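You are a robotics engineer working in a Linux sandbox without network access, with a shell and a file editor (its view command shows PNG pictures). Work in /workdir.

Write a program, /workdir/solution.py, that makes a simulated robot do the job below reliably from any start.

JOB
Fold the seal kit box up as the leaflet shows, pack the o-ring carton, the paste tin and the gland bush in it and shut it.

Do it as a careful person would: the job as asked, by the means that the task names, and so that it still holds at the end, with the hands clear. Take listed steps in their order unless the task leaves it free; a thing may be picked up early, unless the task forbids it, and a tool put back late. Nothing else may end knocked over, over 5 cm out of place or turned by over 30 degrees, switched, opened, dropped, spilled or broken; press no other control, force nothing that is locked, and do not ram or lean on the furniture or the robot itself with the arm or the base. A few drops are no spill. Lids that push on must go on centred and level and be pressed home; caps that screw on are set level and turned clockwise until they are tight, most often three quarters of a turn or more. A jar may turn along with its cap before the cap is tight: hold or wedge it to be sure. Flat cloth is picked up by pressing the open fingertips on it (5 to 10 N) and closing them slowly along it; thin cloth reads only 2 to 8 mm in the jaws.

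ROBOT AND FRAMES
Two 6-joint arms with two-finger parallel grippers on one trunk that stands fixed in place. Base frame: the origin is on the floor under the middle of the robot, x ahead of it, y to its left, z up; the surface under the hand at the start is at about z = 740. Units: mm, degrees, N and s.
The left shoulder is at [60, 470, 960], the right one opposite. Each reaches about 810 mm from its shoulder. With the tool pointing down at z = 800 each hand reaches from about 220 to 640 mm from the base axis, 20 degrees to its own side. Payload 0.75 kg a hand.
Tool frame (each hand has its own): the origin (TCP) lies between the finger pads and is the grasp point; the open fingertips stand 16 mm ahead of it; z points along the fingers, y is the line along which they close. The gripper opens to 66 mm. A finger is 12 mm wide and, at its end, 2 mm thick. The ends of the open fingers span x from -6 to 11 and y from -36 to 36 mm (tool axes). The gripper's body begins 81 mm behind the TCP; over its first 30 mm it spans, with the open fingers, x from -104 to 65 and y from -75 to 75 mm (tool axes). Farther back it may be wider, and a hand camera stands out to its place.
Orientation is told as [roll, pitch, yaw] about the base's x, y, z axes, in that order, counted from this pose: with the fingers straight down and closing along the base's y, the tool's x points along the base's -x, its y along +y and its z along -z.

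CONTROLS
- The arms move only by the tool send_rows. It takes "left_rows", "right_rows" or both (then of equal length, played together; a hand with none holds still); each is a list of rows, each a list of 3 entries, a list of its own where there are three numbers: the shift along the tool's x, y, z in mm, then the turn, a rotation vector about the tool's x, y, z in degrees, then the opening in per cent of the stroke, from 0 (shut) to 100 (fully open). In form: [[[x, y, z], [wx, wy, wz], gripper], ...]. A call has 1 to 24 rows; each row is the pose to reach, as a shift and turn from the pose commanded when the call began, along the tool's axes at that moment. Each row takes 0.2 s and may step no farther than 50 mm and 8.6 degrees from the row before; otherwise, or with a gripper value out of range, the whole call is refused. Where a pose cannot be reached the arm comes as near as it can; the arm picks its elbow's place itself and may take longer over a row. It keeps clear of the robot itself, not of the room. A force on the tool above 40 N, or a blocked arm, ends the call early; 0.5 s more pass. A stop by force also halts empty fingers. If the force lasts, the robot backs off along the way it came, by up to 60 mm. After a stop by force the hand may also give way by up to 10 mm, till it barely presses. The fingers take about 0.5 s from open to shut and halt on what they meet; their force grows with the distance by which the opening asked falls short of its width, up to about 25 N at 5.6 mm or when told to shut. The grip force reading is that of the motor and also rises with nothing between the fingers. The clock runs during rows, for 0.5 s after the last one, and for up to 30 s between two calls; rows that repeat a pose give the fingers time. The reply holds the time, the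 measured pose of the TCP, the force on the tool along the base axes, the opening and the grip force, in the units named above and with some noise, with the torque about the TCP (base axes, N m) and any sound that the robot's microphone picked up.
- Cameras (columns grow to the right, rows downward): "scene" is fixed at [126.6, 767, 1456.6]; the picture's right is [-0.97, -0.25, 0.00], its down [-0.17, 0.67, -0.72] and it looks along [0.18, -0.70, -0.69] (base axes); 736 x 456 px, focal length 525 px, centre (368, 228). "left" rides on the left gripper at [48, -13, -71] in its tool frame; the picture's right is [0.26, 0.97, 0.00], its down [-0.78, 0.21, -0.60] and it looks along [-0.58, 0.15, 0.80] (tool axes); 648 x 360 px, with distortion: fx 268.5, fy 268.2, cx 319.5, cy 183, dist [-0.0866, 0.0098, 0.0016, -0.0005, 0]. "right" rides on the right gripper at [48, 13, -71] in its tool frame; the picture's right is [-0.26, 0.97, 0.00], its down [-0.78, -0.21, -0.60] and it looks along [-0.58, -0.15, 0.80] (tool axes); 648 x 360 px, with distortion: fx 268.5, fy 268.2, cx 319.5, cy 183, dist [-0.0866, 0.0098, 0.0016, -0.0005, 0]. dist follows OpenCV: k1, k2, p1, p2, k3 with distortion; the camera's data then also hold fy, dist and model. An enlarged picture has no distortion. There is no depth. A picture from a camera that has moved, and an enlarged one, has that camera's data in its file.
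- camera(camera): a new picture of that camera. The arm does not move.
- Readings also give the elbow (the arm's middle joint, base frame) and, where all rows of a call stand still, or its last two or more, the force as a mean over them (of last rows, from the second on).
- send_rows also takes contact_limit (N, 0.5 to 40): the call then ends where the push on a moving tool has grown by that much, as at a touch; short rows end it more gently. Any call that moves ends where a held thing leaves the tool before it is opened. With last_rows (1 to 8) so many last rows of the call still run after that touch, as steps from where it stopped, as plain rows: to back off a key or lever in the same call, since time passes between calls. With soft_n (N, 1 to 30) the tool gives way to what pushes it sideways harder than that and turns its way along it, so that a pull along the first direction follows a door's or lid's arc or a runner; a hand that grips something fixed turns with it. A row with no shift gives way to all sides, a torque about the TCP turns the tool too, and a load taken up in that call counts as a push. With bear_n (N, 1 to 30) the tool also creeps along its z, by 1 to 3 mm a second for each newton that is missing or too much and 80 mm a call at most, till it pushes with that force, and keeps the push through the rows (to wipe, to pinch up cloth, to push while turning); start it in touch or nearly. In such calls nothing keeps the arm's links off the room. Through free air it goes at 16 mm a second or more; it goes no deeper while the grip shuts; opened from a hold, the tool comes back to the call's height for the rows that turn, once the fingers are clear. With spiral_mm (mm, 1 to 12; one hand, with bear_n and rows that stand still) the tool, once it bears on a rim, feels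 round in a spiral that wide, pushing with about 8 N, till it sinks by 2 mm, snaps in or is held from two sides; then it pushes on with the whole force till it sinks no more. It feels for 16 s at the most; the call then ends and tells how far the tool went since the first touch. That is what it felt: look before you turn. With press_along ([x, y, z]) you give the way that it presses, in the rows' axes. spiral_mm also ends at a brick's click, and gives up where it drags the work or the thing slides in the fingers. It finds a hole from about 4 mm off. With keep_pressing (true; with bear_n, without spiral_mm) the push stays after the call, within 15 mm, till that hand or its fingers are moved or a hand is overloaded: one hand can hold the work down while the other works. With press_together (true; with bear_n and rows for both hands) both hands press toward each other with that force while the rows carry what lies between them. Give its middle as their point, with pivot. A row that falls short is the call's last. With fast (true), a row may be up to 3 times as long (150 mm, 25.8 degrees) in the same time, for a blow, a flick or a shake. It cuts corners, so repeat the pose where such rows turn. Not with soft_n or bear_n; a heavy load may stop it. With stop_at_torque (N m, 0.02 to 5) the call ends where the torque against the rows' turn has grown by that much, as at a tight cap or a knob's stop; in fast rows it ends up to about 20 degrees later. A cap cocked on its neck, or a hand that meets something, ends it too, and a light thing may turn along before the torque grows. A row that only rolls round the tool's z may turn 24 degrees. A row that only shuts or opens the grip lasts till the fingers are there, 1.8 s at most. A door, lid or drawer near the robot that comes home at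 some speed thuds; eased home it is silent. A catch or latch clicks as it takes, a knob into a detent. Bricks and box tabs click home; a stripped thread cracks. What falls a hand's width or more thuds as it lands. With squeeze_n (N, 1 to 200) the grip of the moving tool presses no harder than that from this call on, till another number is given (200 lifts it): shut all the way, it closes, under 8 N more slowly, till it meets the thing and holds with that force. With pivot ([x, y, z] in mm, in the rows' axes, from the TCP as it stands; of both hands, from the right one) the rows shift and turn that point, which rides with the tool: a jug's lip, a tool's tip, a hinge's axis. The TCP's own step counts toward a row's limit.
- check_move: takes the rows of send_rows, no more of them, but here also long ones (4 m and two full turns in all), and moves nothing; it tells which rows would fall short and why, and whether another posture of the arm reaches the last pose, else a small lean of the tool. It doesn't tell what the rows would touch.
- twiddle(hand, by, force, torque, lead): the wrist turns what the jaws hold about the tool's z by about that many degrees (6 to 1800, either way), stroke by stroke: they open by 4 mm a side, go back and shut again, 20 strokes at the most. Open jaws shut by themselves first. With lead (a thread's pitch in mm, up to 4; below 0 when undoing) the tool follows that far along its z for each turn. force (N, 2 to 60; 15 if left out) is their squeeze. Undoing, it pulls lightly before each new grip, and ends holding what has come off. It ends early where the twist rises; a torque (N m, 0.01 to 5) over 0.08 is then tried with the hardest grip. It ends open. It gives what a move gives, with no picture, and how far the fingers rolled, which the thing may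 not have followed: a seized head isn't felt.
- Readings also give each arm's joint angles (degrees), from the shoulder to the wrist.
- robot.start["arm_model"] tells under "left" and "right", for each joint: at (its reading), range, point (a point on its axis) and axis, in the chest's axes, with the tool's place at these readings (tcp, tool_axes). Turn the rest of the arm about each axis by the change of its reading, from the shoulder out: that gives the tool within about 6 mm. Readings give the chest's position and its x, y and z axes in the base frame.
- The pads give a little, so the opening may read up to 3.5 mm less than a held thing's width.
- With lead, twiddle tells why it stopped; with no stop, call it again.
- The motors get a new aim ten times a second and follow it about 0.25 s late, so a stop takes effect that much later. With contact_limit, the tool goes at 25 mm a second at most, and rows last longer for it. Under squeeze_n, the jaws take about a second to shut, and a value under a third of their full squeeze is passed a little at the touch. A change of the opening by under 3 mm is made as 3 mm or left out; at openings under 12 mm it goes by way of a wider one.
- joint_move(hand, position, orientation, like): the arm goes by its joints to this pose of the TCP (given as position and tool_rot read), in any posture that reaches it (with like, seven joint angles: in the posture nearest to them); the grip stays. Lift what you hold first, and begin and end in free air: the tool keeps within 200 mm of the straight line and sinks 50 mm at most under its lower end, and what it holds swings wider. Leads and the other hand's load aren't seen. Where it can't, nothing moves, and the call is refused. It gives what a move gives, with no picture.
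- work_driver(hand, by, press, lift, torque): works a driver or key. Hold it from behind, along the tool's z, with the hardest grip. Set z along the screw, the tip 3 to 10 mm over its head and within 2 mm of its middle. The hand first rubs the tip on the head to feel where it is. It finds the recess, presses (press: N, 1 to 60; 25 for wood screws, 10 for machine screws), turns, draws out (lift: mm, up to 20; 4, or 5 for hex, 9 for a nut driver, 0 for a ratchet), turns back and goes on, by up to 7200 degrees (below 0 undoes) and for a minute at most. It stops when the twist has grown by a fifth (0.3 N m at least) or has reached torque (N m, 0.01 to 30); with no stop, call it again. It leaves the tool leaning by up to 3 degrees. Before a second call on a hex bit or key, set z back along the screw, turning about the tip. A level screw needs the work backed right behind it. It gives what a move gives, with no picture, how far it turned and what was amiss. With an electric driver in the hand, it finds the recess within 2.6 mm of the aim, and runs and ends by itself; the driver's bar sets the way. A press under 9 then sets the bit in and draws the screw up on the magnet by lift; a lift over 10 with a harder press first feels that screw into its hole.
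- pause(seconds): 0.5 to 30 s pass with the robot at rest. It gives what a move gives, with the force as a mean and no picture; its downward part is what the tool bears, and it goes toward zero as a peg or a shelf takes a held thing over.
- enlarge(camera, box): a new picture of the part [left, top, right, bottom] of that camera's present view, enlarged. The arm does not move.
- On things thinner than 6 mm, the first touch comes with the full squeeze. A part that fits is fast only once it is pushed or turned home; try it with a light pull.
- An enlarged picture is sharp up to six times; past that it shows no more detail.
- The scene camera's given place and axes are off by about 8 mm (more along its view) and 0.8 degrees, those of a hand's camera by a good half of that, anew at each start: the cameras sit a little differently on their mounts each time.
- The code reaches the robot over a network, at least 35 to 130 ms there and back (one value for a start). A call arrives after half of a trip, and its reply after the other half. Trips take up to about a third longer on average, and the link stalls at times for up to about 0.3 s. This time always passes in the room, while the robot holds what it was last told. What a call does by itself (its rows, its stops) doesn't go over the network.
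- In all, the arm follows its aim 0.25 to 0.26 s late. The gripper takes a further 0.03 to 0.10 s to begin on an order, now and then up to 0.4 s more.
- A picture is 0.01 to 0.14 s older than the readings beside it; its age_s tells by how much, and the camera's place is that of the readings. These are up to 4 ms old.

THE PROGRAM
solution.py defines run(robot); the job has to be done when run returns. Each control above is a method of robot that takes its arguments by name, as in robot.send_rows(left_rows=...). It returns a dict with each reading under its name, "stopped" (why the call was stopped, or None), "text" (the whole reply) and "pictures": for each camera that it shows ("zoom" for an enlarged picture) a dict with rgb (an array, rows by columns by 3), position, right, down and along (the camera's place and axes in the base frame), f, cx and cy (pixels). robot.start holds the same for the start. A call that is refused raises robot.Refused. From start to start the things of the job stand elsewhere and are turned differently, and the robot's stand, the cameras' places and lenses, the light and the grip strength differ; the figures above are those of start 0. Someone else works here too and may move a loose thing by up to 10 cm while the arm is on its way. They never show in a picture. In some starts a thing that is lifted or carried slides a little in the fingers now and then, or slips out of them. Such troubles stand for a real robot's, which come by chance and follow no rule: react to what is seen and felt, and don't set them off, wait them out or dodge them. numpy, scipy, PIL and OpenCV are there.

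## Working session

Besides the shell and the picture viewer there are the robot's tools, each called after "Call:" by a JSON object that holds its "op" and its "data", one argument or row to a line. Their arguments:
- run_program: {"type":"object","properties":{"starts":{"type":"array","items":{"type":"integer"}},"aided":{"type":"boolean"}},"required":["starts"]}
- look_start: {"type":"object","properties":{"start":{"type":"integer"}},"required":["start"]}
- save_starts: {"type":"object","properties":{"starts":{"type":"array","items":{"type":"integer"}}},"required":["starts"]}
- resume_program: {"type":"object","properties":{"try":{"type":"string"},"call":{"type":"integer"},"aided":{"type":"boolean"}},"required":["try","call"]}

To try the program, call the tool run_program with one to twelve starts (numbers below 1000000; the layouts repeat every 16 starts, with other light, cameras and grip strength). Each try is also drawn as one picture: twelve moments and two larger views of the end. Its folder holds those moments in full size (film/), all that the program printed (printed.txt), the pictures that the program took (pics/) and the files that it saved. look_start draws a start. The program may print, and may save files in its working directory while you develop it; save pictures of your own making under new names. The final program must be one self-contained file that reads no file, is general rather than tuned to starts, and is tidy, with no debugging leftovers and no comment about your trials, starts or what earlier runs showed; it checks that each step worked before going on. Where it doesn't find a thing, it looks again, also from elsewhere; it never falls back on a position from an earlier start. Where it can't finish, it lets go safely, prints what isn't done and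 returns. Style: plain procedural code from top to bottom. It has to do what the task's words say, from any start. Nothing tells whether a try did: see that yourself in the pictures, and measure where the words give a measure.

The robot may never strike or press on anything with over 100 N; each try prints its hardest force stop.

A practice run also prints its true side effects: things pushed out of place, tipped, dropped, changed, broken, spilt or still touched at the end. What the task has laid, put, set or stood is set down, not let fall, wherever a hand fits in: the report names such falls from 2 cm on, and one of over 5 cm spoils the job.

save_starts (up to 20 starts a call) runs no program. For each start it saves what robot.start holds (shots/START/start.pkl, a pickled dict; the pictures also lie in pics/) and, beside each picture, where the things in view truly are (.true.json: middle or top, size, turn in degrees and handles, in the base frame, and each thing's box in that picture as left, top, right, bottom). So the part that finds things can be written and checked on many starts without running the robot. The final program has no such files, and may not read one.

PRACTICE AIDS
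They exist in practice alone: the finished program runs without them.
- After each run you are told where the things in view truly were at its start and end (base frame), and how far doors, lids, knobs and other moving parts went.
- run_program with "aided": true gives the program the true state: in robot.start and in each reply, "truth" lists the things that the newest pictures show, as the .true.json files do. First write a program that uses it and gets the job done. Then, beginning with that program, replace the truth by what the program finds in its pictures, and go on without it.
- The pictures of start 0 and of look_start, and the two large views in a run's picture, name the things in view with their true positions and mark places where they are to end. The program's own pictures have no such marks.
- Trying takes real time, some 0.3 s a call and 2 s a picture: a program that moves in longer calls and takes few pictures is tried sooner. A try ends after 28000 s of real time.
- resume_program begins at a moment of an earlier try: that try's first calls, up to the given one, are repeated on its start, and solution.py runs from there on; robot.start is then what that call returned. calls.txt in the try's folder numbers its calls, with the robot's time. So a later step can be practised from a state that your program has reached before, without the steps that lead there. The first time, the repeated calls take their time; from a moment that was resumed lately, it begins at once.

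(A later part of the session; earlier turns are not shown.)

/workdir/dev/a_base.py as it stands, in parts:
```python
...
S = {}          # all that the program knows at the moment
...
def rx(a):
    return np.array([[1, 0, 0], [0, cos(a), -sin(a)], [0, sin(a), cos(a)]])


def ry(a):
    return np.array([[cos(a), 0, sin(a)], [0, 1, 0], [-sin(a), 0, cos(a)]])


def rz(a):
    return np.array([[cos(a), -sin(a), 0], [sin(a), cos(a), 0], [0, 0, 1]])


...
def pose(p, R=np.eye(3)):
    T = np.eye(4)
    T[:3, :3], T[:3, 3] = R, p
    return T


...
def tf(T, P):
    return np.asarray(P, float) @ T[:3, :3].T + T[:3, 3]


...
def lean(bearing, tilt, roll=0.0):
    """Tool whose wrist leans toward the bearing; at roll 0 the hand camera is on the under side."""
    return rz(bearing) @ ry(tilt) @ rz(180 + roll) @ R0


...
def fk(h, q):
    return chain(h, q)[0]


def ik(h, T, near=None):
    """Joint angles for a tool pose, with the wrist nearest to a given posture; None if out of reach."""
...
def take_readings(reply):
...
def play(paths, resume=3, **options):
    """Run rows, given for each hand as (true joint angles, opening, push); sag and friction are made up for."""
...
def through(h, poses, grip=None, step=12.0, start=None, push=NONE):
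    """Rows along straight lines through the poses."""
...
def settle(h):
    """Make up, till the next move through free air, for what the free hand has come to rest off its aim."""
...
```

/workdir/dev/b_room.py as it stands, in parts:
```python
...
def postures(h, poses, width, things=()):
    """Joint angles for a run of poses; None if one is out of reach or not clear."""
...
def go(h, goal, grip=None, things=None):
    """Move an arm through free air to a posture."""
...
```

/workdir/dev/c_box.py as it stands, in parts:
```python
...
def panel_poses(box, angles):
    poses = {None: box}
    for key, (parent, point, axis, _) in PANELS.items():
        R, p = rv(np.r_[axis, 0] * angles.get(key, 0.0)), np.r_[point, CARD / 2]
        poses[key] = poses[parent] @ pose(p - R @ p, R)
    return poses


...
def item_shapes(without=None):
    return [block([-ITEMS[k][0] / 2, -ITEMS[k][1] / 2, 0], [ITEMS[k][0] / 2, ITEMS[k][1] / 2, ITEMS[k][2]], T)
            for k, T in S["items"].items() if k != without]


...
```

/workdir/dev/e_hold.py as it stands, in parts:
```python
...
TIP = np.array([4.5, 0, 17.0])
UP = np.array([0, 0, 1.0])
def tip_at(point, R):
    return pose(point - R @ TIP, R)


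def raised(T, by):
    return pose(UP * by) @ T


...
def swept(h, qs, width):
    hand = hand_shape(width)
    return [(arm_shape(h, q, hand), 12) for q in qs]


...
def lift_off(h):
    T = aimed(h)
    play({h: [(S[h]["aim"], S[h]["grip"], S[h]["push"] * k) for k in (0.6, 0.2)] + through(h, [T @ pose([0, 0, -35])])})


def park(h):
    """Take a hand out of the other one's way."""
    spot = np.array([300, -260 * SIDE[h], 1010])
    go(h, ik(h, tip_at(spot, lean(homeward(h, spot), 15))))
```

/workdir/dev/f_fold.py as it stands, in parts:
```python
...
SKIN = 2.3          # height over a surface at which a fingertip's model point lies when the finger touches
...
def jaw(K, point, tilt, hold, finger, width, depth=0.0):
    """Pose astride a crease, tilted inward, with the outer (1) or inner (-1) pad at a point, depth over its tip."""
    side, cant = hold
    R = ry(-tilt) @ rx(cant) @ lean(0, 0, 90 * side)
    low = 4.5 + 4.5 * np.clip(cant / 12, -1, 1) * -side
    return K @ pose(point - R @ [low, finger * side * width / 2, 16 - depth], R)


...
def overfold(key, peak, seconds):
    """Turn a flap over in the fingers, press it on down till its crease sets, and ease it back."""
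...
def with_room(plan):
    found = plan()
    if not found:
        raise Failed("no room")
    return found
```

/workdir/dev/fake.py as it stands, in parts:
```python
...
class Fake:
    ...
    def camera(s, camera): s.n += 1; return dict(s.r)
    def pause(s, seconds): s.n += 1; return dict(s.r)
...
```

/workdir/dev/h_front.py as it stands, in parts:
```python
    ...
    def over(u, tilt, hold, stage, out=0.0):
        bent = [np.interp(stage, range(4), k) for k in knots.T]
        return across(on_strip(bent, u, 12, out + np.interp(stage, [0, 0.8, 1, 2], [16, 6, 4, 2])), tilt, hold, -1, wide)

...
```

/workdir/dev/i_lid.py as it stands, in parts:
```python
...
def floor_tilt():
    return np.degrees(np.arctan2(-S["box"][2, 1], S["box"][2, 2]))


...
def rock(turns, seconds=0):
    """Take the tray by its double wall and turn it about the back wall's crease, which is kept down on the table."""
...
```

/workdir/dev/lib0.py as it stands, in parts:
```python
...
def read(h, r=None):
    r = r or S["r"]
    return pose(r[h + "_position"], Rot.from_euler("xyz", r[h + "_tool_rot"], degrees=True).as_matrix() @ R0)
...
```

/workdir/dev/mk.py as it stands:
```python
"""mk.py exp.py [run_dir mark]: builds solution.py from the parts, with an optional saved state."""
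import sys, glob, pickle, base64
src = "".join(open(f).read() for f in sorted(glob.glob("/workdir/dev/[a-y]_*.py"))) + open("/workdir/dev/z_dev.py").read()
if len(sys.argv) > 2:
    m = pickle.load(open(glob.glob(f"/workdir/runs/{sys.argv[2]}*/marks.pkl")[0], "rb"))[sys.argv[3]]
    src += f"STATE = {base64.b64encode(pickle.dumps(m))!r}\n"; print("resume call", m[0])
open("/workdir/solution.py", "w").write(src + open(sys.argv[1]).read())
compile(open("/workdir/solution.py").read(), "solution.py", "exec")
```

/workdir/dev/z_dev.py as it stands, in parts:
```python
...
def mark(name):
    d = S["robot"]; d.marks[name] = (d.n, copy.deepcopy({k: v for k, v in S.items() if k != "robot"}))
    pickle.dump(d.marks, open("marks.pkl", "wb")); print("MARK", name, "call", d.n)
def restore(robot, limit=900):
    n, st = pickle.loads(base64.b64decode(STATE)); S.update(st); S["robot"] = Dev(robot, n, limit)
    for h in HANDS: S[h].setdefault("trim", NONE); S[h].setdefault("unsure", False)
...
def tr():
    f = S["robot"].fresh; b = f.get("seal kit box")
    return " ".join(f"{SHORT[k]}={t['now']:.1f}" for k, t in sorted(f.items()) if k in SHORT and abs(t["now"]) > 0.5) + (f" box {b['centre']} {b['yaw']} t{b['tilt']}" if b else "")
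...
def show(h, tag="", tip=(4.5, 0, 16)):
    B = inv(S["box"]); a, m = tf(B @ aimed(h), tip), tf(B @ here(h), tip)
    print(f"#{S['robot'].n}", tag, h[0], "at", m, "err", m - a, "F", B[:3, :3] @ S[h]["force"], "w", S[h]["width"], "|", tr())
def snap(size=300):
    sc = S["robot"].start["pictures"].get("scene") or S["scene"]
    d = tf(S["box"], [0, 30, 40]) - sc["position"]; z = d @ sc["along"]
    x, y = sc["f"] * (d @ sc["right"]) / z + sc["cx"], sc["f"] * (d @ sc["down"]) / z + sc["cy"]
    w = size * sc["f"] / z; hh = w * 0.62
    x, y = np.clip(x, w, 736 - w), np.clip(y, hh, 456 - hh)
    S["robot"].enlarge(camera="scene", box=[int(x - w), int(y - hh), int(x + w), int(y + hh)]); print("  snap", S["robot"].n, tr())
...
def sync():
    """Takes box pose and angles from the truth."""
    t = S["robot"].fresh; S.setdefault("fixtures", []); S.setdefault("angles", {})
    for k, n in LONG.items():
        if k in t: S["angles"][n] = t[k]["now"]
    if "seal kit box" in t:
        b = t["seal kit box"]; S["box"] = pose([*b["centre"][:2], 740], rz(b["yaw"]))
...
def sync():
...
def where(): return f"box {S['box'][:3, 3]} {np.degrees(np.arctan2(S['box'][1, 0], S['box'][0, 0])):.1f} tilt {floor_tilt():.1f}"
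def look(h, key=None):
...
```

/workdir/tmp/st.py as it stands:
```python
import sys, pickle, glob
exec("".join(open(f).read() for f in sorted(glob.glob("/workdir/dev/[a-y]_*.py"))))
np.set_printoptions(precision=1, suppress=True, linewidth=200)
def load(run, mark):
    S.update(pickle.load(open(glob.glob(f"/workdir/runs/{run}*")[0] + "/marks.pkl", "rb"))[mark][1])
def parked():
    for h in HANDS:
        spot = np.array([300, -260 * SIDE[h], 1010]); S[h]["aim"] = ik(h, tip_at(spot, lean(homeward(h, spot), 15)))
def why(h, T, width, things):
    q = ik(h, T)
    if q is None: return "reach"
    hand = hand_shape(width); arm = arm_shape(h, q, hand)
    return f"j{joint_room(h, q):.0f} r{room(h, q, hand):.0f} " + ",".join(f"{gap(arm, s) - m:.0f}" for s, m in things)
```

```bash
cd /workdir; cat >> dev/i_lid.py <<'E'


LID = ("back", "lid", "flap", "far wing", "near wing")


def on_lid(back, lid, reach, out=0.0):
    """In the box's frame: a point off the lid's outer face, at a distance from its crease."""
    return tf(panel_poses(np.eye(4), {"back": back, "lid": lid})["lid"], [0, 132.4 + reach, -out])


def plan_shut():
    """The right hand's hold on the front wall and the left hand's way of pushing the lid over."""
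    start = S["angles"]["back"], S["angles"].get("lid", 0.0)
    stages = [(*start, 125, 30), (*start, 125, 14), (60, start[1], 125, 6), (88, 6, 125, 4), (90, 30, 125, 3), (90, 55, 125, 3),
              (89, 70, 125, 3), (89, 80, 125, 3), (90, 90, 125, 3)]
    things = [(s, 3) for s in item_shapes()]
    for tilt, other in ((0, 0), (12, 0), (-12, 0), (0, 12), (0, -12), (12, 12), (-12, -12), (22, 12), (-22, -12)):
        for side in (1, -1):
            poses = [S["box"] @ tip_at(on_lid(*stage), ry(-tilt) @ rx(-cant) @ lean(0, 0, 90 * side))
                     for stage, cant in zip(stages, (50, 50, 48, 42, 38, 32, 28, 25, 22))]
            qs = postures("left", poses, 0, things)
            for turned in (1, -1) if qs else ():
                T = jaw(S["box"], [0, -79, 54 + SKIN], other, (turned, 35), 1, 0)
                hold = postures("right", [raised(T, 25), T], 0, things + swept("left", qs[3:], 0))
                if hold:
                    return poses, hold
    return None


def shut_lid():
    """The left hand pushes the lid over; the right one holds the front wall and guides the flap in behind it."""
    poses, hold = with_room(plan_shut)
    go("right", hold[0], 0)
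    play({"right": through("right", [raised(fk("right", hold[1]), 7)], step=6)})
    settle("right")
    play({"right": [(hold[1], 0, -UP * f) for f in (0, 0, 4, 8, 12, 12)]})
    show("right", "hold")
    h = "left"
    go(h, ik(h, poses[0]), 0)
    settle(h)
    for i, T in enumerate(poses[1:-1]):
        play({h: through(h, [T], step=8, push=-UP * np.interp(i, [2, 4], [0, 2]))})
        show(h, f"lid{i}", TIP)
        if i in (4, 5, 6): snap(200)
    mark("guided")
    lift_off("right")
    show(h, "free", TIP)
    for f in (2, 5, 9, 14, 19, 24):
        play({h: through(h, [poses[-1]], step=5, push=-UP * f) + [(ik(h, poses[-1]), 0, -UP * f)] * 2})
        show(h, f"home{f}", TIP)
    mark("home")
    take_readings(S["robot"].pause(seconds=20))
    show(h, "held", TIP)
    lift_off(h)
    show(h, "off", TIP)
E
cat > dev/x34.py <<'E'
def run(robot):
    restore(robot, 1200)
    look(rock((-floor_tilt(),)), "back"); S["robot"].camera(camera="scene"); sync(); print(where(), tr()); mark("down"); snap(250)
    park("left")
    shut_lid(); park("left"); park("right"); mark("shut"); snap(200)
E
python3 dev/mk.py dev/x34.py 055 fl && timeout 200 python3 dev/fake.py 12 | grep -v pressed | tail -30 | cut -c1-120
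```

```text
resume call 446
rock: width 2.0  box [312.0, 55.0, 741.0] -3.0 t0
turned 2.0  box [312.0, 55.0, 741.0] -3.0 t0
box [402.9  59.8 739.6] -3.6 tilt -0.0  box [312.0, 55.0, 741.0] -3.0 t0
MARK down call 455
  snap 456  box [312.0, 55.0, 741.0] -3.0 t0Traceback (most recent call last):
  File "/workdir/dev/fake.py", line 39, in <module>
    f = Fake(); ns["run"](f); print("calls", f.n)
                ~~~~~~~~~^^^
  File "solution.py", line 1117, in run
    shut_lid(); park("left"); park("right"); mark("shut"); snap(200)
    ~~~~~~~~^^
  File "solution.py", line 992, in shut_lid
    poses, hold = with_room(plan_shut)
                  ~~~~~~~~~^^^^^^^^^^^
  File "solution.py", line 713, in with_room
    raise Failed("no room")
Failed: no room
```

```bash
cd /workdir; cat > tmp/w5.py <<'E'
exec(open("/workdir/tmp/st.py").read())
import time
load("055", "fl"); parked(); S["items"] = {}
t0=time.time()
for yaw in (-30, -15, 0, 15, 30):
    print("yaw", yaw, " x:", list(range(280, 461, 30)))
    for y in (160, 120, 80, 40, 0, -40, -80):
        line = ""
        for x in range(280, 461, 30):
            S["box"] = pose([x, y, 740], rz(yaw)); r = plan_shut()
            line += " ok " if r else "  . "
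        print(f"{y:4d}", line)
print(time.time()-t0)
S["box"] = pose([403, 60, 740], rz(-3.6))
start = S["angles"]["back"], 0
stages = [(*start, 125, 30), (*start, 125, 14), (60, start[1], 125, 6), (88, 6, 125, 4), (90, 30, 125, 3), (90, 55, 125, 3), (89, 70, 125, 3), (89, 80, 125, 3), (90, 90, 125, 3)]
for side in (1,-1):
    print([why("left", S["box"] @ tip_at(on_lid(*stage), rx(-cant) @ lean(0, 0, 90 * side)), 0, []) for stage, cant in zip(stages, (50, 50, 48, 42, 38, 32, 28, 25, 22))])
    print(why("right", jaw(S["box"], [0, -79, 54 + SKIN], 0, (side, 35), 1, 0), 0, []))
E
timeout 550 python3 tmp/w5.py
```

```text
yaw -30  x: [280, 310, 340, 370, 400, 430, 460]
 160   .   .   .   .   .   .   . 
 120   .   .   .   .   .   .   . 
  80   .   .   .   .   .   .   . 
  40   .   .   .   .   .   .   . 
   0   .   .   .   .   .   .   . 
 -40   .   .   .   .   .   .   . 
 -80   .   .   .   .   .   .   . 
yaw -15  x: [280, 310, 340, 370, 400, 430, 460]
 160   .   .   .   .   .   .   . 
 120   .   .   .   .   .   .   . 
  80   .   .   .   .   .   .   . 
  40   .   .   .   .   .   .   . 
   0   .   .   .   .   .   .   . 
 -40   .   .   .   .   .   .   . 
 -80   .   .   .   .   .   .   . 
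yaw 0  x: [280, 310, 340, 370, 400, 430, 460]
 160   .   .   .   .   .   .   . 
 120   .   .   .   .   .   .   . 
  80   .   .   .   .   .   .   . 
  40   .   .   .   .   .   .   . 
   0   .   .   .   .   .   .   . 
 -40   .   .   .   .   .   .   . 
 -80   .   .   .   .   .   .   . 
yaw 15  x: [280, 310, 340, 370, 400, 430, 460]
 160   .   .   .   .   .   .   . 
 120   .   .   .   .   .   .   . 
  80   .   .   .   .   .   .   . 
  40   .   .   .   .   .   .   . 
   0   .   .   .   .   .   .   . 
 -40   .   .   .   .   .   .   . 
 -80   .   .   .   .   .   .   . 
yaw 30  x: [280, 310, 340, 370, 400, 430, 460]
 160   .   .   .   .   .   .   . 
 120   .   .   .   .   .   .   . 
  80   .   .   .   .   .   .   . 
  40   .   .   .   .   .   .   . 
   0   .   .   .   .   .   .   . 
 -40   .   .   .   .   .   .   . 
 -80   .   .   .   .   .   .   . 
33.03510785102844
['j39 r75 ', 'j41 r88 ', 'j50 r150 ', 'j44 r188 ', 'j40 r181 ', 'j39 r157 ', 'j34 r137 ', 'j31 r122 ', 'j27 r103 ']
j22 r82 
['j42 r61 ', 'j44 r74 ', 'j50 r137 ', 'j44 r182 ', 'j40 r179 ', 'j38 r160 ', 'j35 r145 ', 'j32 r132 ', 'j28 r116 ']
j23 r82 
```

```bash
cd /workdir; sed -i 's/(50, 50, 48, 42, 38, 32, 28, 25, 22)/(50, 50, 48, 42, 40, 38, 38, 38, 25)/; s/swept("left", qs\[3:\], 0)/swept("left", qs[4:-1], 0)/' dev/i_lid.py; timeout 550 python3 tmp/w5.py | head -42; python3 dev/mk.py dev/x34.py 055 fl && timeout 200 python3 dev/fake.py 12 | grep -v pressed | tail -8 | cut -c1-120
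```

```text
yaw -30  x: [280, 310, 340, 370, 400, 430, 460]
 160   .  ok  ok  ok  ok  ok  ok 
 120   .  ok  ok  ok  ok  ok  ok 
  80   .   .  ok  ok  ok  ok  ok 
  40   .   .  ok  ok  ok  ok  ok 
   0   .   .  ok  ok  ok  ok  ok 
 -40   .  ok  ok  ok  ok   .   . 
 -80   .  ok  ok   .   .   .   . 
yaw -15  x: [280, 310, 340, 370, 400, 430, 460]
 160  ok  ok  ok  ok  ok  ok  ok 
 120  ok  ok  ok  ok  ok  ok  ok 
  80  ok  ok  ok  ok  ok  ok  ok 
  40  ok  ok  ok  ok  ok  ok  ok 
   0  ok  ok  ok  ok  ok  ok  ok 
 -40  ok  ok  ok  ok  ok  ok  ok 
 -80  ok  ok  ok  ok  ok  ok  ok 
yaw 0  x: [280, 310, 340, 370, 400, 430, 460]
 160  ok  ok  ok  ok  ok  ok  ok 
 120  ok  ok  ok  ok  ok  ok  ok 
  80  ok  ok  ok  ok  ok  ok  ok 
  40  ok  ok  ok  ok  ok  ok  ok 
   0  ok  ok  ok  ok  ok  ok  ok 
 -40  ok  ok  ok  ok  ok  ok  ok 
 -80  ok  ok  ok  ok  ok  ok   . 
yaw 15  x: [280, 310, 340, 370, 400, 430, 460]
 160   .  ok  ok  ok  ok  ok   . 
 120   .  ok  ok  ok  ok  ok  ok 
  80   .  ok  ok  ok  ok  ok  ok 
  40   .  ok  ok  ok  ok  ok  ok 
   0   .  ok  ok  ok  ok  ok  ok 
 -40   .  ok  ok  ok  ok  ok  ok 
 -80   .  ok  ok  ok  ok   .   . 
yaw 30  x: [280, 310, 340, 370, 400, 430, 460]
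 160   .   .   .   .   .   .   . 
 120   .   .   .   .  ok  ok   . 
  80   .   .   .   .  ok  ok  ok 
  40   .   .   .   .  ok  ok  ok 
   0   .   .   .   .  ok  ok  ok 
 -40   .   .   .   .  ok  ok  ok 
 -80   .   .   .   .   .   .   . 
8.185358047485352
['j39 r75 ', 'j41 r88 ', 'j50 r150 ', 'j44 r188 ', 'j40 r181 ', 'j39 r157 ', 'j34 r137 ', 'j31 r122 ', 'j27 r103 ']
resume call 446
#477 home19 l at [  0.  -43.4  56.8] err [ 0. -0.  0.] F [0.3 0.5 0.3] w 2.0 |  box [312.0, 55.0, 741.0] -3.0 t0
#478 home24 l at [  0.  -43.4  56.8] err [ 0. -0.  0.] F [0.3 0.5 0.3] w 2.0 |  box [312.0, 55.0, 741.0] -3.0 t0
MARK home call 478
#479 held l at [  0.  -43.4  56.8] err [ 0. -0.  0.] F [0.3 0.5 0.3] w 2.0 |  box [312.0, 55.0, 741.0] -3.0 t0
#480 off l at [  0.  -28.6  88.5] err [-0. -0.  0.] F [0.3 0.5 0.3] w 2.0 |  box [312.0, 55.0, 741.0] -3.0 t0
MARK shut call 482
  snap 483  box [312.0, 55.0, 741.0] -3.0 t0
calls 37
```

Call:
{"op": "resume_program", "data": {
  "try": "055_start12",
  "call": 446,
  "aided": true
}}

```text
start 12: the program ran to its end; ended at 1144 s after 38 calls; force stops 0; side effects: none; picture: runs/056_start12/film.png
truly, at the start (base frame, mm): seal kit box middle [312.0, 55.0, 741.0], turned -3.0 degrees; o-ring carton middle [492.0, -113.0, 750.0], turned -86.0 degrees; seal kit box inside top [312.0, 57.0, 743.0], turned -3.0 degrees; paste tin middle [343.0, -240.0, 749.0], turned -52.0 degrees; gland bush middle [261.0, -166.0, 750.0], turned -93.0 degrees; jack ram middle [432.0, -407.0, 820.0], turned -90.0 degrees; seal kit box inner wall middle [302.0, -109.0, 741.0], turned to -0.0 degrees (shut 90.0, open 0.0); seal kit box wall top middle [304.0, -81.0, 741.0], turned to -0.0 degrees (shut 90.0, open 0.0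); wiper ring middle [344.0, -409.0, 769.0], turned -90.0 degrees; seal kit box right front ear middle [417.0, -58.0, 741.0], turned to -0.0 degrees (shut 90.0, open 0.0); seal kit box front wall middle [306.0, -52.0, 741.0], turned to -0.0 degrees (shut 90.0, open 0.0); seal kit box left side middle [200.0, 62.0, 741.0], turned to -0.0 degrees (shut 90.0, open 0.0); seal kit box back wall middle [318.0, 162.0, 741.0], turned to -0.0 degrees (shut 90.0, open 0.0); oil tank middle [512.0, -417.0, 808.0], turned -90.0 degrees; seal kit box left front ear middle [194.0, -46.0, 741.0], turned to -0.0 degrees (shut 90.0, open 0.0); seal kit box left back ear middle [206.0, 168.0, 741.0], turned to 0.0 degrees (shut 90.0, open 0.0)
truly, at the end (base frame, mm): seal kit box middle [401.0, 62.0, 741.0], turned -3.0 degrees; o-ring carton middle [492.0, -113.0, 750.0], turned -86.0 degrees; seal kit box inside top [401.0, 64.0, 743.0], turned -3.0 degrees; paste tin middle [343.0, -240.0, 749.0], turned -52.0 degrees; gland bush middle [261.0, -166.0, 750.0], turned -93.0 degrees; seal kit box left lid wing middle [322.0, 134.0, 851.0], turned to 86.7 degrees (shut 90.0, open 0.0); seal kit box lid flap middle [403.0, 105.0, 915.0], turned to 102.7 degrees (shut 90.0, open 0.0); seal kit box lid middle [406.0, 148.0, 854.0], turned to 56.9 degrees (shut 90.0, open 0.0); jack ram middle [432.0, -407.0, 820.0], turned -90.0 degrees; seal kit box left back ear middle [347.0, 144.0, 767.0], turned to 88.4 degrees (shut 90.0, open 0.0); seal kit box right lid wing middle [487.0, 124.0, 851.0], turned to 88.0 degrees (shut 90.0, open 0.0); wiper ring middle [344.0, -409.0, 769.0], turned -90.0 degrees; seal kit box back wall middle [406.0, 159.0, 762.0], turned to 53.1 degrees (shut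 90.0, open 0.0); seal kit box left side middle [314.0, 67.0, 767.0], turned to 89.9 degrees (shut 90.0, open 0.0); seal kit box right back ear middle [463.0, 138.0, 767.0], turned to 88.4 degrees (shut 90.0, open 0.0); oil tank middle [512.0, -417.0, 808.0], turned -90.0 degrees
truly, parts that move: seal kit box inner wall turns from 90 (shut) to 0 (open) degrees: -0 at the start, -0 to 91.5 on the way, 91.4 at the end; seal kit box wall top turns from 90 (shut) to 0 (open) degrees: -0 at the start, -0 to 88.7 on the way, 87.8 at the end; seal kit box right front ear turns from 90 (shut) to 0 (open) degrees: -0 at the start, -0 to -0 on the way, -0 at the end; seal kit box front wall turns from 90 (shut) to 0 (open) degrees: -0 at the start, -0 to 90.5 on the way, 89.4 at the end; seal kit box left side turns from 90 (shut) to 0 (open) degrees: -0 at the start, -0 to 90 on the way, 89.9 at the end; seal kit box back wall turns from 90 (shut) to 0 (open) degrees: -0 at the start, -0 to 90.5 on the way, 53.1 at the end; seal kit box left front ear turns from 90 (shut) to 0 (open) degrees: -0 at the start, -0 to -0 on the way, -0 at the end; seal kit box left back ear turns from 90 (shut) to 0 (open) degrees: 0 at the start, 0 to 90.1 on the way, 88.4 at the end
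nearW=88.0 near=89.9 lid=79.2 flap=103.9 farW=87.9 far=89.9 top=87.8 box [402.0, 62.0, 741.0] -4.0 t0
  snap 472 back=90.5 front=89.5 inner=91.4 nearB=90.1 nearW=88.0 near=89.9 lid=79.2 flap=103.9 farW=87.9 far=89.9 top=87.8 box [402.0, 62.0, 741.0] -4.0 t0
MARK guided call 472
#473 free l at [ -1. -37.  78.] err [-1.   2.3 -2.6] F [-5.6  5.5  3.1] w 0.0 | back=90.5 front=89.4 inner=91.4 nearB=90.1 nearW=88.0 near=89.9 lid=79.4 flap=102.8 farW=87.9 far=89.9 top=87.8 box [402.0, 62.0, 742.0] -4.0 t0
#474 home2 l at [ -1.4 -41.6  55.1] err [-1.4  1.8 -1.7] F [-6.6  7.4  2.2] w 0.0 | back=90.5 front=89.4 inner=91.4 nearB=90.0 nearW=88.0 near=89.9 lid=90.5 flap=102.7 farW=88.0 far=89.9 top=87.8 box [402.0, 62.0, 741.0] -4.0 t0
#475 home5 l at [ -3.4 -39.9  51.1] err [-3.4  3.5 -5.7] F [ 3.1 -1.4  5.9] w 0.0 | back=90.5 front=89.4 inner=91.4 nearB=90.0 nearW=88.0 near=89.9 lid=92.5 flap=102.7 farW=88.0 far=89.9 top=87.8 box [402.0, 62.0, 741.0] -4.0 t0
#476 home9 l at [ -3.3 -39.8  50.9] err [-3.3  3.6 -5.9] F [ 5.1 -3.7 11.5] w 0.0 | back=90.5 front=89.4 inner=91.4 nearB=90.0 nearW=88.0 near=89.9 lid=92.5 flap=102.8 farW=88.0 far=89.9 top=87.8 box [402.0, 62.0, 741.0] -4.0 t0
#477 home14 l at [ -3.4 -39.7  50.9] err [-3.4  3.7 -5.9] F [ 2.8 -1.5 14.6] w 0.0 | back=90.5 front=89.4 inner=91.4 nearB=90.0 nearW=88.0 near=89.9 lid=92.5 flap=102.9 farW=88.0 far=89.9 top=87.8 box [402.0, 62.0, 741.0] -4.0 t0
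#478 home19 l at [ -3.4 -39.7  50.9] err [-3.4  3.7 -5.9] F [ 3.7 -2.4 18.8] w 0.0 | back=90.5 front=89.4 inner=91.4 nearB=90.0 nearW=88.0 near=89.9 lid=92.5 flap=103.1 farW=88.0 far=89.9 top=87.8 box [402.0, 62.0, 741.0] -4.0 t0
#479 home24 l at [ -3.3 -39.6  50.9] err [-3.3  3.8 -5.9] F [-0.1  0.5 24.5] w 0.0 | back=90.4 front=89.4 inner=91.4 nearB=90.0 nearW=88.0 near=89.9 lid=92.5 flap=103.2 farW=88.0 far=89.9 top=87.8 box [402.0, 62.0, 741.0] -4.0 t0
MARK home call 479
#480 held l at [ -3.4 -39.6  50.8] err [-3.4  3.8 -6. ] F [ 1.1  0.7 25.5] w 0.0 | back=90.4 front=89.4 inner=91.4 nearB=90.0 nearW=88.0 near=89.9 lid=92.5 flap=103.5 farW=88.0 far=89.9 top=87.8 box [402.0, 62.0, 741.0] -4.0 t0
#481 off l at [ -3.6 -28.7  85.2] err [-3.6 -0.1 -3.3] F [ 6.5 -6.9 -2.7] w 0.0 | back=86.1 front=89.4 inner=91.4 nearB=89.4 nearW=87.9 near=89.9 lid=78.9 flap=102.7 farW=88.0 far=89.9 top=87.8 box [402.0, 62.0, 741.0] -4.0 t0
MARK shut call 483
  snap 484 back=53.1 nearB=88.4 nearW=86.7 near=89.9 lid=56.9 flap=102.7 farB=88.4 farW=88.0 box [401.0, 62.0, 741.0] -3.0 t0
```

```bash
cd /workdir; cat > tmp/p.sh <<'E'
#!/bin/bash
# p.sh RUN [names to drop] : compact view of a run's prints
sed -E "s/ (${2:-zzz})=[-0-9.]+//g; s/ box \[([-0-9.]+), ([-0-9.]+), [-0-9.]+\]/ @\1,\2/; s/ \{.*//" /workdir/runs/$1_*/printed.txt | cut -c1-${3:-220}
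E
tmp/p.sh 056 'nearF|farF|near|far|top|inner|front' | tail -40; ls runs/056*/pics | grep zoom.png
```

```text
rock: width 8.5 back=36.3 nearB=86.7 nearW=86.6 lid=-1.0 farB=86.7 farW=86.9 @405.0,77.0 -3.0 t35
turned 8.5 back=36.5 nearB=86.7 nearW=86.6 lid=-1.0 farB=86.7 farW=86.9 @402.0,63.0 -4.0 t0
look 455 box [402.4  62.7 740. ] -3.7 tilt -0.0
box [402.4  62.7 740. ] -3.7 tilt -0.0 back=36.5 nearB=86.7 nearW=86.6 lid=-1.0 farW=86.9 @402.0,63.0 -4.0 t0
MARK down call 456
  snap 457 back=36.5 nearB=86.7 nearW=86.6 lid=-1.0 farW=86.9 @402.0,63.0 -4.0 t0
#461 hold r at [ -0.1 -74.1  59.8] err [-0.1  1.2  0.9] F [ 1.5  0.6 16.2] w 0.0 | back=36.5 nearB=86.7 nearW=86.6 lid=-1.0 flap=93.9 farW=86.9 @402.0,63.0 -4.0 t0
#463 lid0 l at [ -1.9 233.9  90.5] err [-1.9  0.7 -1.2] F [ 5.3  1.3 -4.6] w 0.0 | back=36.5 nearB=86.7 nearW=86.6 lid=-1.0 flap=93.9 farW=86.9 @402.0,63.0 -4.0 t0
#464 lid1 l at [ -0.5 178.4 146.5] err [-0.5  0.6 -2.3] F [ 0.1  0.4 -4.3] w 0.0 | back=57.3 nearB=87.6 nearW=86.6 lid=1.2 flap=93.9 farW=86.9 @402.0,63.0 -4.0 t0
#465 lid2 l at [  0.8  81.2 175.1] err [ 0.8  1.1 -2.2] F [-6.7  4.   0.6] w 0.0 | back=87.5 nearB=89.5 nearW=86.6 lid=5.2 flap=93.9 farW=86.9 @402.0,63.0 -4.0 t0
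#466 lid3 l at [  0.5  27.2 159.8] err [ 0.5  4.2 -3. ] F [-6.9  6.   1.1] w 0.0 | back=90.5 nearB=90.0 nearW=86.6 lid=26.2 flap=93.9 farW=86.9 @402.0,62.0 -4.0 t1
#467 lid4 l at [  0.4 -13.7 123. ] err [ 0.4  4.5 -4.7] F [-5.9  6.2  0.4] w 0.0 | back=90.5 nearB=90.0 nearW=87.9 lid=53.1 flap=93.9 farW=87.9 @402.0,62.0 -4.0 t0
  snap 468 back=90.5 nearB=90.0 nearW=87.9 lid=53.1 flap=93.9 farW=87.9 @402.0,62.0 -4.0 t0
#469 lid5 l at [  0.7 -28.  100.9] err [ 0.7  4.6 -0.4] F [-8.2  9.3  7.2] w 0.0 | back=90.5 nearB=90.1 nearW=87.9 lid=66.6 flap=94.2 farW=87.9 @402.0,62.0 -4.0 t0
  snap 470 back=90.5 nearB=90.1 nearW=87.9 lid=66.6 flap=94.2 farW=87.9 @402.0,62.0 -4.0 t0
#471 lid6 l at [ -0.5 -36.2  78. ] err [-0.5  3.2 -2.6] F [-5.   6.7  2.6] w 0.0 | back=90.5 nearB=90.1 nearW=88.0 lid=79.2 flap=103.9 farW=87.9 @402.0,62.0 -4.0 t0
  snap 472 back=90.5 nearB=90.1 nearW=88.0 lid=79.2 flap=103.9 farW=87.9 @402.0,62.0 -4.0 t0
MARK guided call 472
#473 free l at [ -1. -37.  78.] err [-1.   2.3 -2.6] F [-5.6  5.5  3.1] w 0.0 | back=90.5 nearB=90.1 nearW=88.0 lid=79.4 flap=102.8 farW=87.9 @402.0,62.0 -4.0 t0
#474 home2 l at [ -1.4 -41.6  55.1] err [-1.4  1.8 -1.7] F [-6.6  7.4  2.2] w 0.0 | back=90.5 nearB=90.0 nearW=88.0 lid=90.5 flap=102.7 farW=88.0 @402.0,62.0 -4.0 t0
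#475 home5 l at [ -3.4 -39.9  51.1] err [-3.4  3.5 -5.7] F [ 3.1 -1.4  5.9] w 0.0 | back=90.5 nearB=90.0 nearW=88.0 lid=92.5 flap=102.7 farW=88.0 @402.0,62.0 -4.0 t0
#476 home9 l at [ -3.3 -39.8  50.9] err [-3.3  3.6 -5.9] F [ 5.1 -3.7 11.5] w 0.0 | back=90.5 nearB=90.0 nearW=88.0 lid=92.5 flap=102.8 farW=88.0 @402.0,62.0 -4.0 t0
#477 home14 l at [ -3.4 -39.7  50.9] err [-3.4  3.7 -5.9] F [ 2.8 -1.5 14.6] w 0.0 | back=90.5 nearB=90.0 nearW=88.0 lid=92.5 flap=102.9 farW=88.0 @402.0,62.0 -4.0 t0
#478 home19 l at [ -3.4 -39.7  50.9] err [-3.4  3.7 -5.9] F [ 3.7 -2.4 18.8] w 0.0 | back=90.5 nearB=90.0 nearW=88.0 lid=92.5 flap=103.1 farW=88.0 @402.0,62.0 -4.0 t0
#479 home24 l at [ -3.3 -39.6  50.9] err [-3.3  3.8 -5.9] F [-0.1  0.5 24.5] w 0.0 | back=90.4 nearB=90.0 nearW=88.0 lid=92.5 flap=103.2 farW=88.0 @402.0,62.0 -4.0 t0
MARK home call 479
#480 held l at [ -3.4 -39.6  50.8] err [-3.4  3.8 -6. ] F [ 1.1  0.7 25.5] w 0.0 | back=90.4 nearB=90.0 nearW=88.0 lid=92.5 flap=103.5 farW=88.0 @402.0,62.0 -4.0 t0
#481 off l at [ -3.6 -28.7  85.2] err [-3.6 -0.1 -3.3] F [ 6.5 -6.9 -2.7] w 0.0 | back=86.1 nearB=89.4 nearW=87.9 lid=78.9 flap=102.7 farW=88.0 @402.0,62.0 -4.0 t0
MARK shut call 483
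  snap 484 back=53.1 nearB=88.4 nearW=86.7 lid=56.9 flap=102.7 farB=88.4 farW=88.0 @401.0,62.0 -3.0 t0
522_zoom.png
533_zoom.png
535_zoom.png
537_zoom.png
550_zoom.png
```

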